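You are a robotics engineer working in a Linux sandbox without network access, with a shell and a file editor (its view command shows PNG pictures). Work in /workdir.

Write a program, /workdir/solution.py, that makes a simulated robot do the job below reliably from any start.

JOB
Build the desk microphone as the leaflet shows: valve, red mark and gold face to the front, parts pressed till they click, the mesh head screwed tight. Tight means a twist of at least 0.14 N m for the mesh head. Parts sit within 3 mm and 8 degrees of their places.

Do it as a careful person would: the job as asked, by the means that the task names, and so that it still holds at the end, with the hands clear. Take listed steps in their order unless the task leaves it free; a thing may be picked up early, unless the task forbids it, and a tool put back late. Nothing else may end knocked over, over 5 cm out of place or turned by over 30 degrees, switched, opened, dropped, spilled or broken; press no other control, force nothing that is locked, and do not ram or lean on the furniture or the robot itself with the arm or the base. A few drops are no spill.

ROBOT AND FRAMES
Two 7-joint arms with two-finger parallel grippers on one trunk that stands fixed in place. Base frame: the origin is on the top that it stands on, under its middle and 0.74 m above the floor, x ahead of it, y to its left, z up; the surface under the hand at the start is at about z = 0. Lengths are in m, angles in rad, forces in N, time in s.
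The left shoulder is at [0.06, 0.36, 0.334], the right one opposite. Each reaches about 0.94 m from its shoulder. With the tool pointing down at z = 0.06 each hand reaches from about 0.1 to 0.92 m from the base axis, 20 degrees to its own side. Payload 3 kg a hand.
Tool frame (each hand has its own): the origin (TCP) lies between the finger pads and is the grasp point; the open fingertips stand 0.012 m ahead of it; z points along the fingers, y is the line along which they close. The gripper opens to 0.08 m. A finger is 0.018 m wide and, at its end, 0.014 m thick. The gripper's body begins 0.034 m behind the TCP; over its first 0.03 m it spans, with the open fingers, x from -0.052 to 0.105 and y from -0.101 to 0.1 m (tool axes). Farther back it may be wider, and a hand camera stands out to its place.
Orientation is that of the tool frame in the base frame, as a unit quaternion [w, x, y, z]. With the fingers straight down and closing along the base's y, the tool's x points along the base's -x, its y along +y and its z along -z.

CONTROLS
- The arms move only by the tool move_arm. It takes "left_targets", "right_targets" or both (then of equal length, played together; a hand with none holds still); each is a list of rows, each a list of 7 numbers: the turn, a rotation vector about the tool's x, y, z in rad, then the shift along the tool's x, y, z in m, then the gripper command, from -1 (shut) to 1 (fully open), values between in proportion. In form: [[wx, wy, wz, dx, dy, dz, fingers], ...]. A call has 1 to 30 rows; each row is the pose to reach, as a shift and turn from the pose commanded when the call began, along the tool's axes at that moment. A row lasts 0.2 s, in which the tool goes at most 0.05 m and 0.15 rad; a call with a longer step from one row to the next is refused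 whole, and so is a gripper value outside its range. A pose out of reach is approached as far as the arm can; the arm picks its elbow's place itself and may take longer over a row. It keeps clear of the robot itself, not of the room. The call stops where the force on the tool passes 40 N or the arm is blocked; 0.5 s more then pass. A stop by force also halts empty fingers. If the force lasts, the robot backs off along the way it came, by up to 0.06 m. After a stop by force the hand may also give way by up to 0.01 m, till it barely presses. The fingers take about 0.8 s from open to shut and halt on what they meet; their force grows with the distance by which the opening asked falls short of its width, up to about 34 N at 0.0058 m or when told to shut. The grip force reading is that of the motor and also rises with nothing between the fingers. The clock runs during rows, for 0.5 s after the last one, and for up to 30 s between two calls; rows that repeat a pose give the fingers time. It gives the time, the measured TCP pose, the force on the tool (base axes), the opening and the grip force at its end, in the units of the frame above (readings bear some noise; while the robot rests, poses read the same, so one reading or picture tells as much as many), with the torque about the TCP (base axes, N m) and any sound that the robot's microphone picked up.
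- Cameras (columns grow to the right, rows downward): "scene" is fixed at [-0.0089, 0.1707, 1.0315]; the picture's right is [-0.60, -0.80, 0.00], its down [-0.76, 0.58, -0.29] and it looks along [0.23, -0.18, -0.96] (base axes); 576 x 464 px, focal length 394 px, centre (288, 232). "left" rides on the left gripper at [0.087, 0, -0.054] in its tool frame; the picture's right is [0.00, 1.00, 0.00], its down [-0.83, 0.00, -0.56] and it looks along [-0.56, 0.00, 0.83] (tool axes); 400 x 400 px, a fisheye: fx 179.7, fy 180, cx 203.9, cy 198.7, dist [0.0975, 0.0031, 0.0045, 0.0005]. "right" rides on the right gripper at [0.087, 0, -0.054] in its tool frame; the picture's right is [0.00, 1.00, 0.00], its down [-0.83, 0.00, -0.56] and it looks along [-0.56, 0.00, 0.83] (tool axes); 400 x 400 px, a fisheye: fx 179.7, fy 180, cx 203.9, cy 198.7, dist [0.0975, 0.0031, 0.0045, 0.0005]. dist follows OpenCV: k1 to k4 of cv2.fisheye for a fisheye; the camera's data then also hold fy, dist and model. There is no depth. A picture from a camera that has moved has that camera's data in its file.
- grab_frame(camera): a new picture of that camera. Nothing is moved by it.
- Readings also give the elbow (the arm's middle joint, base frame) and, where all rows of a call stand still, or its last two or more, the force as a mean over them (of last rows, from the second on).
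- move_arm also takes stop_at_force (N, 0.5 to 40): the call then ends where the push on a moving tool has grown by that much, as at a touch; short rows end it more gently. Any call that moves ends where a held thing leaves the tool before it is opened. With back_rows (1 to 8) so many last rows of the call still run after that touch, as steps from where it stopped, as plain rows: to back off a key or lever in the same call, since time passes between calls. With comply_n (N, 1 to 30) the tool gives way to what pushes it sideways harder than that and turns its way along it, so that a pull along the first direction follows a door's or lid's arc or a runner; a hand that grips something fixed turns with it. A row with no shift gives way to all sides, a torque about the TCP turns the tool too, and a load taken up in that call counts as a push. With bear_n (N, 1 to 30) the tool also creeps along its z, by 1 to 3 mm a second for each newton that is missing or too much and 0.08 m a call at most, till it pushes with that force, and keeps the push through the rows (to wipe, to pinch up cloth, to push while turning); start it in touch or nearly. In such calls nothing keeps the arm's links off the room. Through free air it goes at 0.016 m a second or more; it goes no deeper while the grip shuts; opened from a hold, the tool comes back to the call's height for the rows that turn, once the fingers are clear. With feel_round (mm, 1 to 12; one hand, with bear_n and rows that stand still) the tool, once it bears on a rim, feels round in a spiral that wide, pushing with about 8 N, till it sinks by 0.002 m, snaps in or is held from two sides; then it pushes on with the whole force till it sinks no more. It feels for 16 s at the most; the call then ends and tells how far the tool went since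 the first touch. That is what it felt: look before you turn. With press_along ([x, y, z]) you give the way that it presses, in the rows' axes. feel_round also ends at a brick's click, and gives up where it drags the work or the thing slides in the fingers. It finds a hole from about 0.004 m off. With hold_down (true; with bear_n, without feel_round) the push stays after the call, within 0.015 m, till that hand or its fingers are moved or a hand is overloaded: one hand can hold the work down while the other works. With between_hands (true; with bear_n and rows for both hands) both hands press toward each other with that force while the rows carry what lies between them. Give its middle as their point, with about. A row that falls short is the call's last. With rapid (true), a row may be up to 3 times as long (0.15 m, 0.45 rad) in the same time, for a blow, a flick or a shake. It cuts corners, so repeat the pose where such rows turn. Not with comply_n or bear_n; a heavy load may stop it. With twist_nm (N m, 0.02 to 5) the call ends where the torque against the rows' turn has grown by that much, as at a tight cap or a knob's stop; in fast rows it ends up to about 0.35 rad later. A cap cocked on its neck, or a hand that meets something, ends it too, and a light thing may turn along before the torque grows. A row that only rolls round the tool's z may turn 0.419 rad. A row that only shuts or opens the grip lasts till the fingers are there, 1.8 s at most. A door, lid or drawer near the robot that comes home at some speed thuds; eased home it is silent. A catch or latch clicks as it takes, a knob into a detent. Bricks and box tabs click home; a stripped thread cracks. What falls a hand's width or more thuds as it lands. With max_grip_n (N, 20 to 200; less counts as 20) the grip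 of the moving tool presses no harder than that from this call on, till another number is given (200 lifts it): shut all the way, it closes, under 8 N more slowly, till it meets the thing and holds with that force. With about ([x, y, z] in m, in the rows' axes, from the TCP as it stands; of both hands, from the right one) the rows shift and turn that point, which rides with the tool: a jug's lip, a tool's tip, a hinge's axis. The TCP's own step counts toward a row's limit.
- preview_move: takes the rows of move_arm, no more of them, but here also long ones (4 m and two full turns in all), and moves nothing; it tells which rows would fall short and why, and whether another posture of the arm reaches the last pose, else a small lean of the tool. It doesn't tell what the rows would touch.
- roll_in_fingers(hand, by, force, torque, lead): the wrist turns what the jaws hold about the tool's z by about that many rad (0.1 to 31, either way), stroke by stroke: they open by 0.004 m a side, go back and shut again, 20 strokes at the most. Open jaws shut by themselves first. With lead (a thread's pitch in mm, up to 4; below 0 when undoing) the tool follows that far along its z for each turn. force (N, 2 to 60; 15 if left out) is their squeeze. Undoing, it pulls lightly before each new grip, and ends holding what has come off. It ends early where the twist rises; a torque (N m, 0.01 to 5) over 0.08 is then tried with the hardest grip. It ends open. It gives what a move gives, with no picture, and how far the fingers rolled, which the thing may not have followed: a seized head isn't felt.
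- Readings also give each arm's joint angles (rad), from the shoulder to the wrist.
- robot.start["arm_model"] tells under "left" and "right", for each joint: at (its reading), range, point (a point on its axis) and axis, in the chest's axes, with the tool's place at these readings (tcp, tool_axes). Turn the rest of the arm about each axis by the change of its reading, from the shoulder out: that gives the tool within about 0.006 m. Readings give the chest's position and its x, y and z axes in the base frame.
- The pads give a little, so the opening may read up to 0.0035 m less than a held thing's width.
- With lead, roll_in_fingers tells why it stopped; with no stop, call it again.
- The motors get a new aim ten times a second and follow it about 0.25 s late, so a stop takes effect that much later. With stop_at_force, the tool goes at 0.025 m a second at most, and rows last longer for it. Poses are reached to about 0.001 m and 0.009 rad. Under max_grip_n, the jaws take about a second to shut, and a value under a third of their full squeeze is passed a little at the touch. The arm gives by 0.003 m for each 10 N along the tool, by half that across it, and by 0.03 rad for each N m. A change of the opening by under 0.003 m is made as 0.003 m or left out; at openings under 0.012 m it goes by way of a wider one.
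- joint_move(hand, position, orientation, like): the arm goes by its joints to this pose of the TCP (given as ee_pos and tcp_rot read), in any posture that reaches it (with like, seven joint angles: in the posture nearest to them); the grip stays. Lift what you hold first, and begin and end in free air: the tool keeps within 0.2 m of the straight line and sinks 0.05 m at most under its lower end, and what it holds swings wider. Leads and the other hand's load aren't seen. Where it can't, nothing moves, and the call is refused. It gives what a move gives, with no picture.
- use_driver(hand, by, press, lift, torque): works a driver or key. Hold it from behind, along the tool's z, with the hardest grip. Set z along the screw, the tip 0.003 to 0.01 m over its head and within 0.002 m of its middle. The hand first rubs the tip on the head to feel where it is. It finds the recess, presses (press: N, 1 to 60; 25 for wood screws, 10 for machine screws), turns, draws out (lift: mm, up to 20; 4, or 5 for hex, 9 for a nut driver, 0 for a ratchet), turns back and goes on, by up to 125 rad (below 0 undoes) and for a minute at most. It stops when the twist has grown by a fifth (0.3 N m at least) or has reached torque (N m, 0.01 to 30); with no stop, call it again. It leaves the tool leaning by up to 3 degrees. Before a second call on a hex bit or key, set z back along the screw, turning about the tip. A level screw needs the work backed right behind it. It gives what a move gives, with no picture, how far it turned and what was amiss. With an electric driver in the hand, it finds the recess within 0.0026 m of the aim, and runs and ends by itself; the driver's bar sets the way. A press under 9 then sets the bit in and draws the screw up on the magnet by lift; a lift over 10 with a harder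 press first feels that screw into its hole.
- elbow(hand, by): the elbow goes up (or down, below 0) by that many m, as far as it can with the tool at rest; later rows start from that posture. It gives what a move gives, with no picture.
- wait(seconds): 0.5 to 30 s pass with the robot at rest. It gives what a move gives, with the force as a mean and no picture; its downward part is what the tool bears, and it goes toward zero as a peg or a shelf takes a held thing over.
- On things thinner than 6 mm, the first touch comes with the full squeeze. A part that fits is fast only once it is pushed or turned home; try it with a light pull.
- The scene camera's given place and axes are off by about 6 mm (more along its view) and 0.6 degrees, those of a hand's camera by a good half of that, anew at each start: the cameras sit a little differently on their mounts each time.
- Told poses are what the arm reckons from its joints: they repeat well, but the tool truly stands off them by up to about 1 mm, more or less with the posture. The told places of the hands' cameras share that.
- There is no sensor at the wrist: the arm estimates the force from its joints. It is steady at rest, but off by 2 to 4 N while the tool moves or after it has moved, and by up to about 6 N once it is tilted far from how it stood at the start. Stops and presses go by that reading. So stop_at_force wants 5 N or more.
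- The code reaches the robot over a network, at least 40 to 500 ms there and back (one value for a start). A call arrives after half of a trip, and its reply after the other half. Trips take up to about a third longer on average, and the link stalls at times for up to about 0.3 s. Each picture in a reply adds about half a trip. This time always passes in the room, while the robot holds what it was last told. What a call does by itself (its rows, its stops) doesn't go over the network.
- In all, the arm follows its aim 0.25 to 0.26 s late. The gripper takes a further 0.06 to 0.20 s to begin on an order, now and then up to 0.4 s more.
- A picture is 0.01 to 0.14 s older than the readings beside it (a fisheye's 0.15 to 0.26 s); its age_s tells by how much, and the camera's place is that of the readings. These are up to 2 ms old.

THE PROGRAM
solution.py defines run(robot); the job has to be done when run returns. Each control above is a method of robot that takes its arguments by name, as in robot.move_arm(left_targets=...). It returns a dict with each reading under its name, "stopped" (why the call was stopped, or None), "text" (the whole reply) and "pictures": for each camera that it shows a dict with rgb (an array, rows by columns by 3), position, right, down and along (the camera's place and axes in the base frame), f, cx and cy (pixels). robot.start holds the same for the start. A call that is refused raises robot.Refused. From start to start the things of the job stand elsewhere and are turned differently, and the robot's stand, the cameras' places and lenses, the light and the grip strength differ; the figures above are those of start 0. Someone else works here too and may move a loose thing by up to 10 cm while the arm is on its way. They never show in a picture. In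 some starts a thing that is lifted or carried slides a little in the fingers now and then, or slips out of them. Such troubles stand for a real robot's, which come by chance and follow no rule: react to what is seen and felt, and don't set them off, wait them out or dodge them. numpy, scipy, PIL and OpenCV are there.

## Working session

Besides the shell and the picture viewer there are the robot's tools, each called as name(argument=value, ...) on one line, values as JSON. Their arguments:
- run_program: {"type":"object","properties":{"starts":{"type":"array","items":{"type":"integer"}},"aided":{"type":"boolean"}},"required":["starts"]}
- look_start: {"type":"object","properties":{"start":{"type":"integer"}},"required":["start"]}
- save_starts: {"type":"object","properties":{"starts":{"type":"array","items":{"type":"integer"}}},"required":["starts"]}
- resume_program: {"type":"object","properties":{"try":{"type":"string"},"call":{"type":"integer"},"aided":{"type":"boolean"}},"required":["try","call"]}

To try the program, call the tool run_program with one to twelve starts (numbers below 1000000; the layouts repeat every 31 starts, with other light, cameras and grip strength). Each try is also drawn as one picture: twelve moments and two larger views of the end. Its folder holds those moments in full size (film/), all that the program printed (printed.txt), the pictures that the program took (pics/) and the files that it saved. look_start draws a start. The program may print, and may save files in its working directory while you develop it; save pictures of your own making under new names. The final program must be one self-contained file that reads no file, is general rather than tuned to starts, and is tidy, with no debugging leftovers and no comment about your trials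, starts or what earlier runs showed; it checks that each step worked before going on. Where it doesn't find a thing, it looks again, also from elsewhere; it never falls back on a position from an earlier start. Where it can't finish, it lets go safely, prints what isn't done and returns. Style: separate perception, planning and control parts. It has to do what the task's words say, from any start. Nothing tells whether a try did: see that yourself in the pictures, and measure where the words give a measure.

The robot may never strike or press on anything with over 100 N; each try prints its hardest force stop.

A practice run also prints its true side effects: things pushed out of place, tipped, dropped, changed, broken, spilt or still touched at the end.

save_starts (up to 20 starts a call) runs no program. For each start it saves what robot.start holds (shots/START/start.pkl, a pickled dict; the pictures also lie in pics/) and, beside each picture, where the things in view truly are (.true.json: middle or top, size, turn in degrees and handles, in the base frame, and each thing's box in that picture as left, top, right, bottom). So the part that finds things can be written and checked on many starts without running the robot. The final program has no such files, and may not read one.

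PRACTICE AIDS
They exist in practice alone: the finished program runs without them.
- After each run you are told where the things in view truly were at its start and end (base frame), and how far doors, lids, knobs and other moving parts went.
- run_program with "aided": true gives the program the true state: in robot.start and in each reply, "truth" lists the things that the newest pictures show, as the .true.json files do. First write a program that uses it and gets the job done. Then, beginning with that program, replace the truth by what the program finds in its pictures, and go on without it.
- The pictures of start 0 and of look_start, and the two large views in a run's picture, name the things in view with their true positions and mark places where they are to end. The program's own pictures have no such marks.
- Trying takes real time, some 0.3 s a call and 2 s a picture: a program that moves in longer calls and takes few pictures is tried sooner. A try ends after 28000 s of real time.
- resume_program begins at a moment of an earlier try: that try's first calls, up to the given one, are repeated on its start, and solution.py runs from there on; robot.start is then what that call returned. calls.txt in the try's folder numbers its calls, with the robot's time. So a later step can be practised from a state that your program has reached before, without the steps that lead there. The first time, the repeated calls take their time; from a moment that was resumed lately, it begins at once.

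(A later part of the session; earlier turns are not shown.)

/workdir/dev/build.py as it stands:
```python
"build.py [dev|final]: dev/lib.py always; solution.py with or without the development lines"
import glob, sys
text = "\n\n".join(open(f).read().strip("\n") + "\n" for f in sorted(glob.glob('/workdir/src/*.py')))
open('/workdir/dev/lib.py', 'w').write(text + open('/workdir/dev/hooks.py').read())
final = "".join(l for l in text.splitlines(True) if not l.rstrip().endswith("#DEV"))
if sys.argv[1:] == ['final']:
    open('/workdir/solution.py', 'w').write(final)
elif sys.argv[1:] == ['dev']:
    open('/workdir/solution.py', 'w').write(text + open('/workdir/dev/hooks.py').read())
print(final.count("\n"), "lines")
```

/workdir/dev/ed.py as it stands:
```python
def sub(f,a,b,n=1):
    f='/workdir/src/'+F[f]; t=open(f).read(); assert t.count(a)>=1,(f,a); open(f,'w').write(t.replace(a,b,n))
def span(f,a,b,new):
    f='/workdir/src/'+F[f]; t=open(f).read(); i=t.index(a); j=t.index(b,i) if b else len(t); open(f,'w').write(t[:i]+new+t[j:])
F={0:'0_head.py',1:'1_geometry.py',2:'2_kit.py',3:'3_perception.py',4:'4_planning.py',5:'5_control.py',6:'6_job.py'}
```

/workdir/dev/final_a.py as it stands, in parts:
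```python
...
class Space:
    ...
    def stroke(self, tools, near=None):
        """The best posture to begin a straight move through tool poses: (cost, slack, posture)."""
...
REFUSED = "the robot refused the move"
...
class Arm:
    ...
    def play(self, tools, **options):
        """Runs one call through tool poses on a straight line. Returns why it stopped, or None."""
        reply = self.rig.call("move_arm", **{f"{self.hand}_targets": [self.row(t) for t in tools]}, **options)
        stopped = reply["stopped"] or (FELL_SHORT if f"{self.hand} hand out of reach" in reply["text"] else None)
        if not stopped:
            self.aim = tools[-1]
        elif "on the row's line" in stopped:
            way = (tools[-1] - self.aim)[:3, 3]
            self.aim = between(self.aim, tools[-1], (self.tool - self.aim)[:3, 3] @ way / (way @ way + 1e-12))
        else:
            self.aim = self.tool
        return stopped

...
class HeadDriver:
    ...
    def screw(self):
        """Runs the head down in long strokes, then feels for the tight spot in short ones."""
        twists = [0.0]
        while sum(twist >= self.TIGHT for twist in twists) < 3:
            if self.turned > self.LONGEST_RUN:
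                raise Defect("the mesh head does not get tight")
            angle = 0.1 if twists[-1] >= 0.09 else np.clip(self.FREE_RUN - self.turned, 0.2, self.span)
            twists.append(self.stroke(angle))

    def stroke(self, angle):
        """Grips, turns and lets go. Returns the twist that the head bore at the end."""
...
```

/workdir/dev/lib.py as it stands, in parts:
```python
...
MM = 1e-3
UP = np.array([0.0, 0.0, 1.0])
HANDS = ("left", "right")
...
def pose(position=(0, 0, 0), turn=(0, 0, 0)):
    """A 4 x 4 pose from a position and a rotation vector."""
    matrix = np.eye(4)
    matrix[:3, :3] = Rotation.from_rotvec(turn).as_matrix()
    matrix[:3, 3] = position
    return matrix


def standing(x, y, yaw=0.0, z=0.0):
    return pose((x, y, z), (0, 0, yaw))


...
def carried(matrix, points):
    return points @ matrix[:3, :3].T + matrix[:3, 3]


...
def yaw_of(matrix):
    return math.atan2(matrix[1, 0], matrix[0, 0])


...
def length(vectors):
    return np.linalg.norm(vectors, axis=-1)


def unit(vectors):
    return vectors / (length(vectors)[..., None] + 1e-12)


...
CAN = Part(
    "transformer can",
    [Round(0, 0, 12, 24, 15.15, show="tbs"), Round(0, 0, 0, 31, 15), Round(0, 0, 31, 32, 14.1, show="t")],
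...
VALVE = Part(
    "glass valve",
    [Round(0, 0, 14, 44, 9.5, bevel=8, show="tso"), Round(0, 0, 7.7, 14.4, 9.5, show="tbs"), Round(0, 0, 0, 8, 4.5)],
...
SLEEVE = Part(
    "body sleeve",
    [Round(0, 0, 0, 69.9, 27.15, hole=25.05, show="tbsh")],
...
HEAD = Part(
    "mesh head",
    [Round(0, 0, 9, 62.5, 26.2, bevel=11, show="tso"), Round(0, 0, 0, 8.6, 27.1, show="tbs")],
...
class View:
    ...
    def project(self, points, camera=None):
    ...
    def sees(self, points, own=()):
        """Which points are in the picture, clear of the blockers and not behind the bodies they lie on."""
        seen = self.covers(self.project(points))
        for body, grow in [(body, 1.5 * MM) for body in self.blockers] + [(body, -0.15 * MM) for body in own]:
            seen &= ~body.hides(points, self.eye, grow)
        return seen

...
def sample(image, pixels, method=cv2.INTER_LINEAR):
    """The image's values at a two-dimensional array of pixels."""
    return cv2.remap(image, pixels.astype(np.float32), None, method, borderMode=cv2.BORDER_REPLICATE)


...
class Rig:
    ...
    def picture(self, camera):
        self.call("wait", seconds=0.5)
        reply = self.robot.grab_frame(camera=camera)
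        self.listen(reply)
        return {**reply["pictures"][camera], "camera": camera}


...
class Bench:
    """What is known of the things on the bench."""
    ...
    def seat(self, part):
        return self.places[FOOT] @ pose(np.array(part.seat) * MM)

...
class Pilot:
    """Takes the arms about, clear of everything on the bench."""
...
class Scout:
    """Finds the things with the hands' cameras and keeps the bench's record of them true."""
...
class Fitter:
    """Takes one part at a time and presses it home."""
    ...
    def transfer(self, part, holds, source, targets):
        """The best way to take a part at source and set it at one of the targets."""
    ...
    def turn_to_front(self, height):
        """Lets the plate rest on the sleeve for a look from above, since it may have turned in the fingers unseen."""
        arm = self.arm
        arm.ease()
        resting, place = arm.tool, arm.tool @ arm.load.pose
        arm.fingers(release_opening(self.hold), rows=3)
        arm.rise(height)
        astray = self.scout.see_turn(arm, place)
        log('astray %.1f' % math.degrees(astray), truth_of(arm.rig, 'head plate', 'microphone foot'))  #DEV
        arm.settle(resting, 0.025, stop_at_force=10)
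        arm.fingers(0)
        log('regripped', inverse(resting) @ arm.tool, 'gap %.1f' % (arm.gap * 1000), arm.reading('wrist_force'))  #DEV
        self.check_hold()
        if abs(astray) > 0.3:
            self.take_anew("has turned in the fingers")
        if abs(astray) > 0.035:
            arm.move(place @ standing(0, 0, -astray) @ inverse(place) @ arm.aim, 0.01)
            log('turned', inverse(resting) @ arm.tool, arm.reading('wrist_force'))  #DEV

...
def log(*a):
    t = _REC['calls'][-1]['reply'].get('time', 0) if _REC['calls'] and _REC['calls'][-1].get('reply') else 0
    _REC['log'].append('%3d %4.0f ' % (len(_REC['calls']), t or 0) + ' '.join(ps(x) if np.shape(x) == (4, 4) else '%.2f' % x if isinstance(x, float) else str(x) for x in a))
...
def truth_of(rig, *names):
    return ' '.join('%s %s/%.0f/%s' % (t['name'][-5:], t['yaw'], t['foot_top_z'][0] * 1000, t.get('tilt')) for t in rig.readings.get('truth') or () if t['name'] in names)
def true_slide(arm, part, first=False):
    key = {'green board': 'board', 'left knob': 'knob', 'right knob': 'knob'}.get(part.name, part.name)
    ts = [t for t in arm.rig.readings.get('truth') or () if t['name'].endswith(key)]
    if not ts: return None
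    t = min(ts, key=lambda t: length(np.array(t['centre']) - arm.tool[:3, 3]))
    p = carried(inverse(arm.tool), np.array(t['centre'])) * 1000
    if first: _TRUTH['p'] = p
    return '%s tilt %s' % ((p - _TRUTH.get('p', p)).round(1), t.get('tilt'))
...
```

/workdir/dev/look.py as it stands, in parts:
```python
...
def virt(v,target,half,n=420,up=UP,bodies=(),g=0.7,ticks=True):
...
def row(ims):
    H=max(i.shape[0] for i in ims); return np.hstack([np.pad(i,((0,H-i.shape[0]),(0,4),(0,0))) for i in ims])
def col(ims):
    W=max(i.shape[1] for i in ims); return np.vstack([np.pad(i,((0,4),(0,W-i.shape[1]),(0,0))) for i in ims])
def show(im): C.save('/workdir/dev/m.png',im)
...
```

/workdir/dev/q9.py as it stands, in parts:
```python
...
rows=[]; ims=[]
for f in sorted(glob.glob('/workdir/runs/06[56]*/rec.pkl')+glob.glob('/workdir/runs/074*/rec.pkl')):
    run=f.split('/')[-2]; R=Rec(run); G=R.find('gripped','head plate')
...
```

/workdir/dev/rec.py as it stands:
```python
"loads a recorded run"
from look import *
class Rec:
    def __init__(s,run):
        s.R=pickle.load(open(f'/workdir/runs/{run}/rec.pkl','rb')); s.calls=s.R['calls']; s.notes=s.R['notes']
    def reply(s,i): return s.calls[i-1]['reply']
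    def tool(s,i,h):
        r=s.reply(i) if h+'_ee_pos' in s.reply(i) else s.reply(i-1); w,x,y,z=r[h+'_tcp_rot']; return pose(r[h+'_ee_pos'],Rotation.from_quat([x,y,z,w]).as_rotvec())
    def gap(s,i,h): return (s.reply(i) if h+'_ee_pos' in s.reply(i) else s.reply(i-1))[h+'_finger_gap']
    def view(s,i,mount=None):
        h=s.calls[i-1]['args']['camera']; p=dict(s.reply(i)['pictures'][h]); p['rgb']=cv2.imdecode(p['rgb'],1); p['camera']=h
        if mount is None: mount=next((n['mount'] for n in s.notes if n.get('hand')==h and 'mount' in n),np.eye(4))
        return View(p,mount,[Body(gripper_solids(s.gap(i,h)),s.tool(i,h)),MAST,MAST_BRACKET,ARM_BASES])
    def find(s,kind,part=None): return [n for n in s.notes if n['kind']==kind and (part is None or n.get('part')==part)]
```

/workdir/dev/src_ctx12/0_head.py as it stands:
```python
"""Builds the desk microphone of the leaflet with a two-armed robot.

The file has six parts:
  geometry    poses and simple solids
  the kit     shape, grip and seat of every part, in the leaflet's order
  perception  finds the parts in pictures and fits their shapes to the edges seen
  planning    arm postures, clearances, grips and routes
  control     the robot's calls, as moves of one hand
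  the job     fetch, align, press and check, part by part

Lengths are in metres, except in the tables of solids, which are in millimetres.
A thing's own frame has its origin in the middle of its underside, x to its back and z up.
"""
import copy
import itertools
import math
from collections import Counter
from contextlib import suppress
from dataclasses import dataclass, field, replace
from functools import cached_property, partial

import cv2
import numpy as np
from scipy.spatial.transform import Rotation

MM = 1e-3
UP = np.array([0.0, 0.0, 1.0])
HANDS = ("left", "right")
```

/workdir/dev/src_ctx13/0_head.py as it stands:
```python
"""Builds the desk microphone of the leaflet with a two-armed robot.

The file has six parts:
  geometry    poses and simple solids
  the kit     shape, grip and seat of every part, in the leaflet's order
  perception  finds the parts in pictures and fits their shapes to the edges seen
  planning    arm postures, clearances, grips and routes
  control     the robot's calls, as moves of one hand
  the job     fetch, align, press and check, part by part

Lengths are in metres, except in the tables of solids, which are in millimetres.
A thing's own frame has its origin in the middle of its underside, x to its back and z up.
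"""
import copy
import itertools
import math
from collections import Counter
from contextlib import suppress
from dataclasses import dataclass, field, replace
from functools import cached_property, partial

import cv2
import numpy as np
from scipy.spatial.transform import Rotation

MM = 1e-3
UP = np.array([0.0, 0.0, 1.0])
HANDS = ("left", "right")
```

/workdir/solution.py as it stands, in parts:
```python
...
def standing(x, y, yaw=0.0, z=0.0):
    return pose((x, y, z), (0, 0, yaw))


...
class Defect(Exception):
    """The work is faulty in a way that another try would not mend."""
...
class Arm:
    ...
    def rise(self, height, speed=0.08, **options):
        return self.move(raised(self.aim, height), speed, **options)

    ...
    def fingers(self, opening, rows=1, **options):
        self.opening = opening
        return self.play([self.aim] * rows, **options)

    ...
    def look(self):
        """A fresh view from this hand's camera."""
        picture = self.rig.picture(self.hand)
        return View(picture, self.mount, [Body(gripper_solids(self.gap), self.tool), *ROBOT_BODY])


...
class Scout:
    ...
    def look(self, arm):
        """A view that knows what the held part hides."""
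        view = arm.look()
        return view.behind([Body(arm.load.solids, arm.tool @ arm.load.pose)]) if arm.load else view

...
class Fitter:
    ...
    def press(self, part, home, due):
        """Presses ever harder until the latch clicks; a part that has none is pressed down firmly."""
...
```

```bash
cd /workdir/dev; sed -n 1,40p look.py; cat > q14.py <<'EOF'
from rec import *
ims=[]
for run in ('076_start147','076_start150','076_start153'):
    R=Rec(run); r=[]
    for name,h,s in (('glass valve',0.025,0.035),('left knob',0.01,0.02),('transformer can',0.02,0.03),('body sleeve',0.04,0.05),('mesh head',0.035,0.05)):
        n=R.find('standing',name)[-2]; v=R.view(n['call'],n['mount'])
        r.append(virt(v,carried(n['place'],UP*h),s,250))
    ims.append(row(r))
show(col(ims))
EOF
python q14.py
```

```text
from exp import *
import cam as C
def virt(v,target,half,n=420,up=UP,bodies=(),g=0.7,ticks=True):
    "perspective view from the camera toward target; plane through target, scale in mm"
    target=np.array(target,float); d=unit(target-v.eye); L=length(target-v.eye); r=unit(np.cross(d,up)); dn=np.cross(d,r); s=2*half/n
    j,i=np.meshgrid(np.arange(n)-(n-1)/2,np.arange(n)-(n-1)/2)
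    im=sample(v.rgb,v.project(target+j[...,None]*r*s+i[...,None]*dn*s),cv2.INTER_CUBIC); im=np.clip(np.maximum(im,0)**g*265,0,255).astype(np.uint8)
    for b in bodies:
        P=carried(b.pose,v.outline(b,2.5)[0]) if isinstance(b,Body) else np.atleast_2d(b)
        q=P-v.eye; q=q*(L/(q@d))[:,None]; uv=np.stack([q@r,q@dn],1)/s+(n-1)/2
        for p in uv: cv2.circle(im,tuple((p*16).astype(int)),16,(255,0,0),-1,cv2.LINE_AA,4)
    return im
def ortho(v,o,ex,ey,w,h,k=8,g=0.7):
    "picture warped on a plane; o origin (m), ex, ey unit axes, w=(lo,hi), h=(lo,hi) in mm; ey up"
    X,Y=np.meshgrid(np.arange(w[0]*k,w[1]*k)/k,np.arange(h[1]*k,h[0]*k,-1)/k)
    im=sample(v.rgb,v.project(np.array(o)+X[...,None]*np.array(ex)*MM+Y[...,None]*np.array(ey)*MM),cv2.INTER_CUBIC); im=np.clip(np.maximum(im,0)**g*265,0,255).astype(np.uint8)
    for x in range(-(-w[0]//5)*5,w[1],5):
        u=int((x-w[0])*k); cv2.line(im,(u,0),(u,8),(255,0,0),1); cv2.putText(im,str(x),(u-8,20),0,0.36,(255,0,0),1)
        for y in range(-(-h[0]//5)*5,h[1],5): cv2.circle(im,(u,int((h[1]-y)*k)),1,(255,0,0),-1)
    for y in range(-(-h[0]//5)*5,h[1],5):
        u=int((h[1]-y)*k); cv2.line(im,(0,u),(8,u),(255,0,0),1); cv2.putText(im,str(y),(10,u+4),0,0.36,(255,0,0),1)
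    return im
def side(v,T,w,h,k=8,g=0.7):
    "vertical plane through the axis of pose T, facing the camera"
    ex=unit(np.cross(T[:3,3]-v.eye,T[:3,2])); return ortho(v,T[:3,3],ex,T[:3,2],w,h,k,g)
def row(ims):
    H=max(i.shape[0] for i in ims); return np.hstack([np.pad(i,((0,H-i.shape[0]),(0,4),(0,0))) for i in ims])
def col(ims):
    W=max(i.shape[1] for i in ims); return np.vstack([np.pad(i,((0,4),(0,W-i.shape[1]),(0,0))) for i in ims])
def show(im): C.save('/workdir/dev/m.png',im)
def run_views(run,cal,T):
    S=pickle.load(open(f'/workdir/runs/{run}/shots.pkl','rb')); M={}
    for h,idx in cal.items(): M[h]=calibrate(S,idx,T).mount
    return S,[views_of(S,[i],M.get(s['hand'],np.eye(4)))[0] for i,s in enumerate(S)],M
```

View /workdir/dev/m.png

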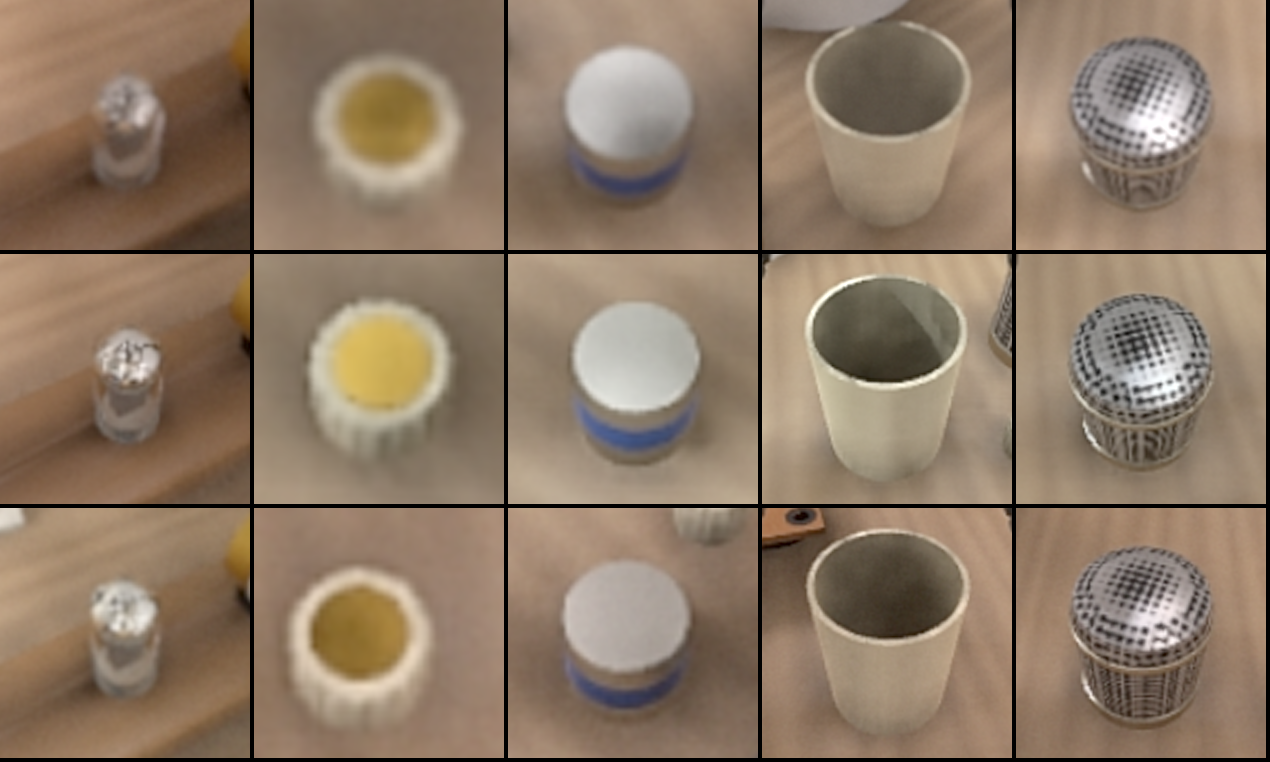

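```bash
cd /workdir/dev; grep -n "keyed" ../src/*.py | grep -v "^../src/2_kit" | cut -c1-170; cat > q15.py <<'EOF'
from rec import *
import glob, lib, time
lib.log=lambda *a:None
class A:
    def __init__(s,h): s.hand=h; s.barred=[]
seen=set(); out=[]
for f in sorted(glob.glob('/workdir/runs/*/rec.pkl'))[::-1]:
    run=f.split('/')[-2]; lay=int(run.split('start')[1])%31
    if lay in seen or int(run[:3])<55: continue
    R=Rec(run); S=[n for n in R.notes if n['kind']=='state' and n['step']=='fit the glass valve']
    if not S: continue
    seen.add(lay); S=S[0]; b=lib.Bench(); T={t.name:t for t in [lib.FOOT,lib.RACK,lib.LEAFLET,*lib.STEPS]}
    b.places.update({T[n]:np.array(p) for n,p in S['places'].items()}); b.fitted.update({T[n]:np.array(p) for n,p in S['fitted'].items()})
    class Rg: arms={h:A(h) for h in HANDS}
    F=lib.Fitter(lib.Scout(lib.Pilot(Rg,b))); V=lib.VALVE; r=[]
    for k in (False,True):
        object.__setattr__(V,'keyed',k); p=F.transfer(V,[V.hold],b.places[V],[b.seat(V)])
        r.append('%s %.1f p%.0f y%.0f'%(p.hand and p.hand[0],p.cost,-math.degrees(math.asin(p.take.low[2,0])),math.degrees(yaw_of(p.take.low))) if p.hand else 'NONE')
    print(lay,r,end=' | ',flush=True)
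print(len(seen))
EOF
python q15.py
```

```text
../src/3_perception.py:277:    views, free = nearest_views(views, thing.at(place)), freedom(5 * MM, 5 * MM, yaw=0.05 * thing.keyed)
../src/3_perception.py:278:    if isinstance(thing, Fallen) and thing.keyed:
../src/3_perception.py:298:    found = fit([view], thing.at(place), freedom(2 * MM, 2 * MM, yaw=0.03 * thing.keyed))
../src/3_perception.py:301:    wider = fit([view], thing.at(place), freedom(4 * MM, 4 * MM, yaw=0.05 * thing.keyed), reaches=(8, 6, 4, 3, 2, 1.5))
../src/4_planning.py:393:            for take, set_down in zip(takes, sets) if part.keyed else itertools.product(takes, sets):
../src/4_planning.py:414:    yaws = [0] if part.keyed else np.radians(ANY_SIDE)
../src/6_job.py:388:        found = fit([view], part.at(place), freedom(1 * MM, 1 * MM, 2 * MM, yaw=0.03 * part.keyed))
../src/6_job.py:671:            home = (seat if part.keyed else standing(*seat[:2, 3], yaw, seat[2, 3])) @ inverse(arm.load.pose)
27 ['l 3.6 p0 y150', 'l 5.7 p-40 y-0'] | 23 ['l 3.6 p0 y150', 'l 5.5 p-40 y-0'] | 3 ['l 3.5 p0 y150', 'l 5.2 p-40 y-0'] | 2 ['l 3.5 p0 y150', 'l 5.6 p-40 y-0'] | 1 ['l 3.5 p0 y150', 'l 5.7 p-40 y-0'] | 0 ['l 3.5 p0 y150', 'l 5.7 p-40 y-0'] | 30 ['l 3.6 p0 y150', 'l 5.3 p-40 y-0'] | 29 ['l 3.5 p0 y150', 'l 5.7 p-40 y-0'] | 28 ['l 3.5 p0 y150', 'l 5.5 p-40 y-0'] | 26 ['l 3.5 p0 y150', 'l 5.6 p-40 y-0'] | 25 ['l 3.6 p0 y135', 'l 16.9 p-30 y-15'] | 24 ['l 3.5 p0 y150', 'l 5.3 p-40 y-0'] | 22 ['l 3.5 p0 y150', 'l 5.7 p-40 y-0'] | 21 ['l 3.6 p0 y150', 'l 5.4 p-40 y-0'] | 20 ['l 3.6 p0 y150', 'l 5.3 p-40 y-0'] | 19 ['l 3.5 p0 y150', 'l 5.7 p-40 y-0'] | 18 ['l 3.5 p0 y150', 'l 5.2 p-40 y-0'] | 17 ['l 3.6 p0 y135', 'l 16.6 p-40 y-15'] | 16 ['l 3.5 p0 y150', 'l 5.5 p-40 y-0'] | 15 ['l 3.6 p0 y135', 'l 16.9 p-30 y-15'] | 14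 ['l 3.5 p0 y150', 'l 5.4 p-40 y-0'] | 13 ['l 3.5 p0 y150', 'l 5.4 p-40 y-0'] | 8 ['l 3.4 p0 y150', 'l 5.4 p-40 y-0'] | 6 ['l 3.5 p0 y150', 'l 5.4 p-40 y-0'] | 5 ['l 3.5 p0 y150', 'l 5.8 p-40 y-0'] | 12 ['l 3.5 p0 y150', 'l 5.8 p-40 y-0'] | 11 ['l 3.5 p0 y150', 'l 5.7 p-40 y-0'] | 9 ['l 3.5 p0 y150', 'l 5.5 p-40 y-0'] | 4 ['l 3.5 p0 y150', 'l 5.8 p-40 y-0'] | 29
```

```bash
cd /workdir/dev; cat > q16.py <<'EOF'
from rec import *
import glob
best=[]; vb=[]
for run in ('076_start147','076_start150','076_start153','076_start149','076_start155','076_start157'):
    R=Rec(run); S=[n for n in R.notes if n['kind']=='state'][1]; L=np.array(S['places']['leaflet']); V=np.array(S['places']['glass valve'])
    face=L@pose((-96.5*MM,0,0),(0,math.radians(28),0)); c=carried(face,UP*0.15); pv=carried(V,UP*0.025)
    gv=R.find('gripped','glass valve')[0]['call']
    for i,call in enumerate(R.calls,1):
        if call['name']!='grab_frame' or 'reply' not in call: continue
        v=R.view(i)
        corners=carried(face,np.array([[0,y,z] for y in(-0.19,0,0.19) for z in (0.02,0.15,0.28)]))
        s=v.sees(corners); d=unit(v.eye-c)
        if s.sum()>=8: best.append((length(v.eye-c)/max(-d@face[:3,0],0.1),run,i,v,face))
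        if i<gv and v.sees(pv[None])[0]: vb.append((length(v.eye-pv)/max(length(unit(v.eye-pv)[:2]),0.1),run,i,v,pv))
best.sort(key=lambda b:b[0]); vb.sort(key=lambda b:b[0]); print([b[:3] for b in best[:3]],[(b[1],b[2],(b[3].eye-b[4]).round(2)) for b in vb[:6]])
_,_,_,v,face=best[0]
X,Y=np.meshgrid(np.arange(-215,215,0.36),np.arange(305,-5,-0.36))
im=sample(v.rgb,v.project(carried(face,np.dstack([0*X,-X,Y])*MM)),cv2.INTER_CUBIC); im=np.clip(np.maximum(im,0)**0.8*265,0,255).astype(np.uint8)
show(col([im,row([virt(b[3],b[4],0.03,196) for b in vb[:6]])]))
EOF
python q16.py
```

```text
[(np.float64(0.43306135292815223), '076_start150', 6)] [('076_start150', 220, array([-0.07,  0.04,  0.06])), ('076_start153', 212, array([-0.08,  0.05,  0.06])), ('076_start155', 350, array([-0.07,  0.04,  0.06])), ('076_start147', 256, array([-0.08,  0.05,  0.07])), ('076_start149', 257, array([-0.06,  0.07,  0.07])), ('076_start157', 273, array([-0.08,  0.05,  0.07]))]
```

View /workdir/dev/m.png

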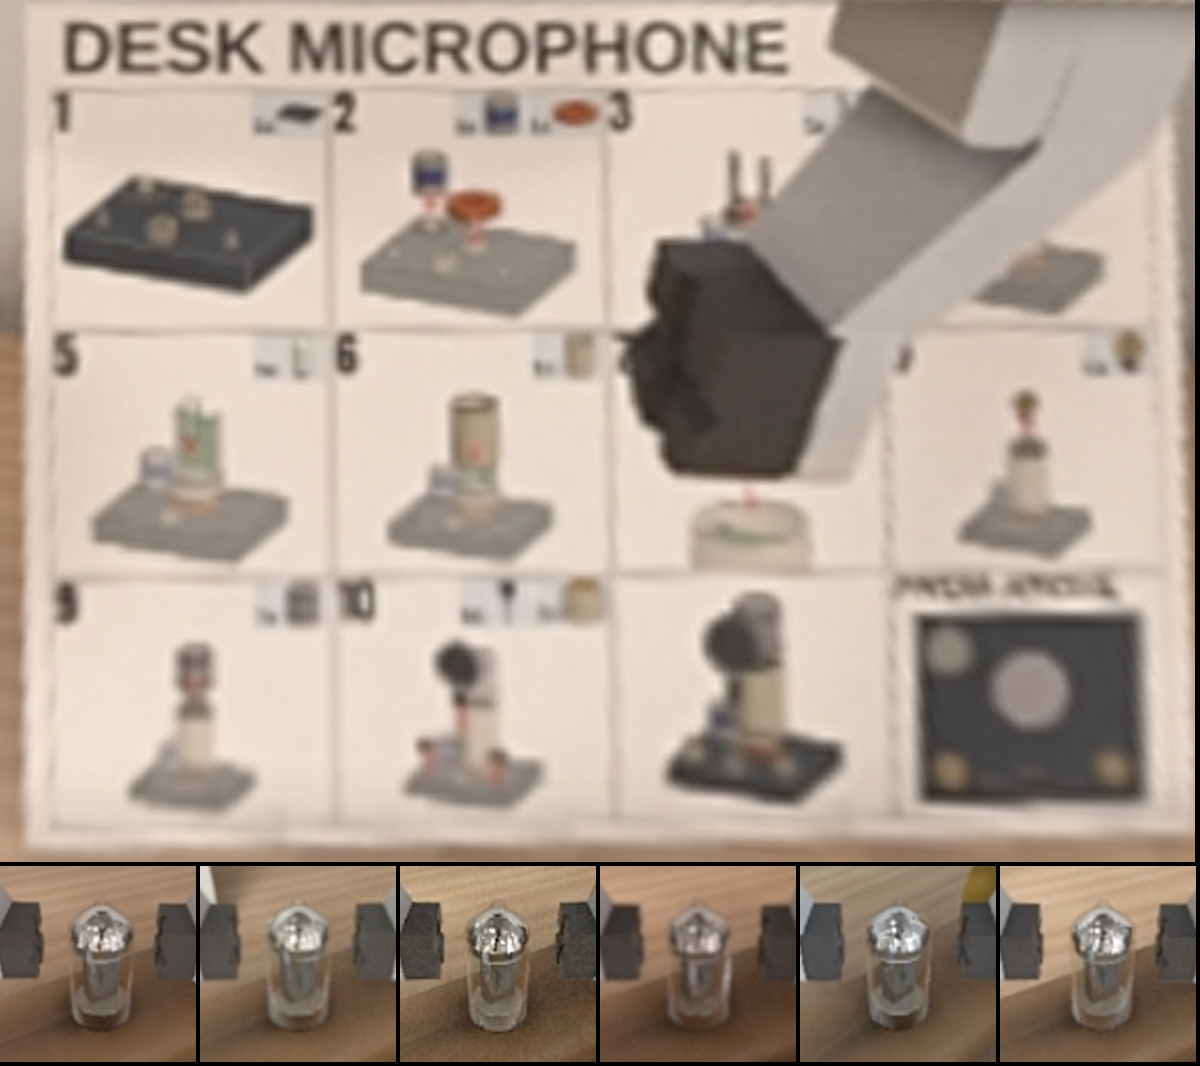

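```bash
cd /workdir; python dev/resume.py 'fit the head plate' 1 076_start152 && cat >> solution.py <<'EOF'
_see_seat = Scout.see_seat
_N = [0]
def _turned(self, arm, part, view):
    seat = _see_seat(self, arm, part, view)
    _N[0] += 1
    if _N[0] > 2: raise Defect('enough')
    return seat @ standing(0, 0, math.radians(-30))
Scout.see_seat = _turned
Fitter.turn_to_front = lambda self, height: None
Fitter.give_up = lambda self: None
def _fasten(self, part, home, due):
    self.press(part, home, due); self.arm.fingers(0.064, rows=3); self.arm.rise(0.05); self.arm.look(); self.arm.load = None
    log(truth_of(self.arm.rig, 'head plate', 'microphone foot')); raise Defect('enough')
Fitter.fasten = _fasten
EOF
cd dev; python - <<'EOF'
from rec import *
import glob
o=[]
for f in sorted(glob.glob('/workdir/runs/07[46]*/rec.pkl')+glob.glob('/workdir/runs/06[56]*/rec.pkl')):
    run=f.split('/')[-2]; R=Rec(run); A=R.find('after','glass valve')
    if A:
        T={t['name']:t for t in R.reply(A[-1]['call']).get('truth') or []}
        if 'glass valve' in T: o.append(T['glass valve']['yaw']-T['microphone foot']['yaw'])
print(sorted(o))
EOF
```

```text
076_start152 call 292 time 368.3 ['292 368.3 s wait']
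[30.0, 30.0, 30.0, 30.0, 30.0, 30.0, 32.0, 45.0, 46.0, 60.0, 210.0, 210.0, 210.0, 210.0, 210.0, 210.0, 210.0, 210.0, 210.0, 210.0, 211.0, 211.0, 211.0, 211.0, 211.0, 211.0, 211.0, 211.0, 212.0, 212.0, 224.0, 225.0, 225.0, 226.0, 228.0, 228.0, 230.0, 241.0]
```

resume_program(try="076_start152", call=292, aided=true)

```text
start 152: the program ran to its end; ended at 466 s after 72 calls; force stops 0; side effects: none; picture: runs/082_start152/film.png
truly, at the start (base frame, m): microphone foot middle [0.24, -0.055, 0.025], turned -85.0 degrees; damper ring middle [0.115, 0.057, 0.005], turned -121.0 degrees; green amplifier board middle [0.32, -0.21, 0.036], turned -90.0 degrees; body sleeve middle [0.098, 0.149, 0.035], turned -73.0 degrees; transformer can middle [0.377, 0.035, 0.016], turned -111.0 degrees; microphone frame middle [0.242, -0.192, 0.041], turned -104.0 degrees; glass valve middle [0.315, -0.275, 0.038], turned -90.0 degrees; head plate middle [0.193, -0.316, 0.011], turned -121.0 degrees; gold capsule middle [0.315, -0.33, 0.037], turned -90.0 degrees; mesh head middle [0.237, 0.164, 0.032], turned -93.0 degrees; cream knob middle [0.336, 0.134, 0.009], turned -80.0 degrees; cream knob middle [0.307, 0.203, 0.009], turned -71.0 degrees; pop screen middle [0.315, -0.405, 0.091], turned -90.0 degrees; microphone leaflet middle [0.545, -0.019, 0.133], turned -84.0 degrees
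truly, at the end (base frame, m): microphone foot middle [0.24, -0.055, 0.025], turned -85.0 degrees; damper ring middle [0.253, -0.053, 0.033], turned -55.0 degrees; body sleeve middle [0.253, -0.054, 0.091], turned -127.0 degrees; transformer can middle [0.273, 0.003, 0.045], turned -135.0 degrees; microphone frame middle [0.252, -0.053, 0.079], turned -85.0 degrees; head plate middle [0.252, -0.054, 0.131], turned -114.0 degrees; gold capsule middle [0.315, -0.33, 0.037], turned -90.0 degrees; mesh head middle [0.237, 0.164, 0.032], turned -93.0 degrees; cream knob middle [0.336, 0.134, 0.009], turned -80.0 degrees; cream knob middle [0.307, 0.203, 0.009], turned -71.0 degrees; pop screen middle [0.315, -0.405, 0.091], turned -90.0 degrees
Trying again: the head plate slipped out of the fingers.
Stopped: enough. Not done: fit the head plate.
```

```bash
cd /workdir; cp dev/final_a.py solution.py; dev/L $(ls runs | tail -1) 260 | tail -12
```

```text
 47 0 TRUE SLIDE [0.1 -0.7 0.7] tilt 0
 47 0 held [-0.1 -0.6 -0.2] [-0. 0.4 0.] 0.69 slid [0.4 0.6 0.1] [0.3 -0.2 -0.] 0.70
 47 0 redness 0.00
 47 0 check foot [239.7 -53.6 0.] [0. 0. 5.4] 0.92 55
 47 0 base body sleeve [-0.2 -0.4 0.] [0. 0. 0.] 0.85 97
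 49 440 before [0.4 0.8 0.1] [-0.1 0.1 0.1]
 51 442 ~ move_arm STOP 7 (left hand): 
 51 442 touch 1.8 [0.5, 1.1, 2.0] [0.739 -0.282]
 63 452 press 1.7:1,3,8 1.6:1,4,12 1.6:1,2,15 1.6:1,3,15 1.5:0,3,18 1.4:-0,4,21 -0.2:-1,3,20 -0.2:-1,4,23 -0.3:-1,5,26 -0.3:-1,2,28 -0.3:-1,2,28 -0.4:-2,4,31
 68 0 foot -85.0/0/0 plate -114.0/120/1
 68 0 GAVE UP enough
 72 466 real 96 s, cpu 17 s
```

```bash
cd /workdir; grep -l -E "Traceback" runs/*/log.txt | tr '\n' ' '; echo; grep -h "REFUSED move_arm" runs/*/log.txt | cut -c1-200 | sort | uniq -c | head; cd dev; cat > e.py <<'EOF'
from ed import *
sub(6,'''            twists.append(self.stroke(angle))
''','''            twists.append(self.stroke(angle))
        print(f"The mesh head is tight: it bore {sorted(twists)[-2]:.2f} N m.")
''')
sub(5,'''        reply = self.rig.call("move_arm", **{f"{self.hand}_targets": [self.row(t) for t in tools]}, **options)
''','''        try:
            reply = self.rig.call("move_arm", **{f"{self.hand}_targets": [self.row(t) for t in tools]}, **options)
        except self.rig.robot.Refused:
            return REFUSED
''')
EOF
python e.py; cd ..; python dev/build.py final; awk 'length>120' solution.py; python -c "import solution"; rm -rf __pycache__; cp solution.py dev/final_b.py; diff dev/final_a.py dev/final_b.py
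```

```text
runs/063_start118/log.txt runs/064_start118/log.txt runs/064_start122/log.txt runs/064_start131/log.txt runs/064_start132/log.txt runs/064_start133/log.txt runs/064_start134/log.txt runs/064_start135/log.txt runs/064_start136/log.txt runs/070_start124/log.txt 
2455 lines
1417c1417,1420
<         reply = self.rig.call("move_arm", **{f"{self.hand}_targets": [self.row(t) for t in tools]}, **options)
---
>         try:
>             reply = self.rig.call("move_arm", **{f"{self.hand}_targets": [self.row(t) for t in tools]}, **options)
>         except self.rig.robot.Refused:
>             return REFUSED
2387a2391
>         print(f"The mesh head is tight: it bore {sorted(twists)[-2]:.2f} N m.")
```

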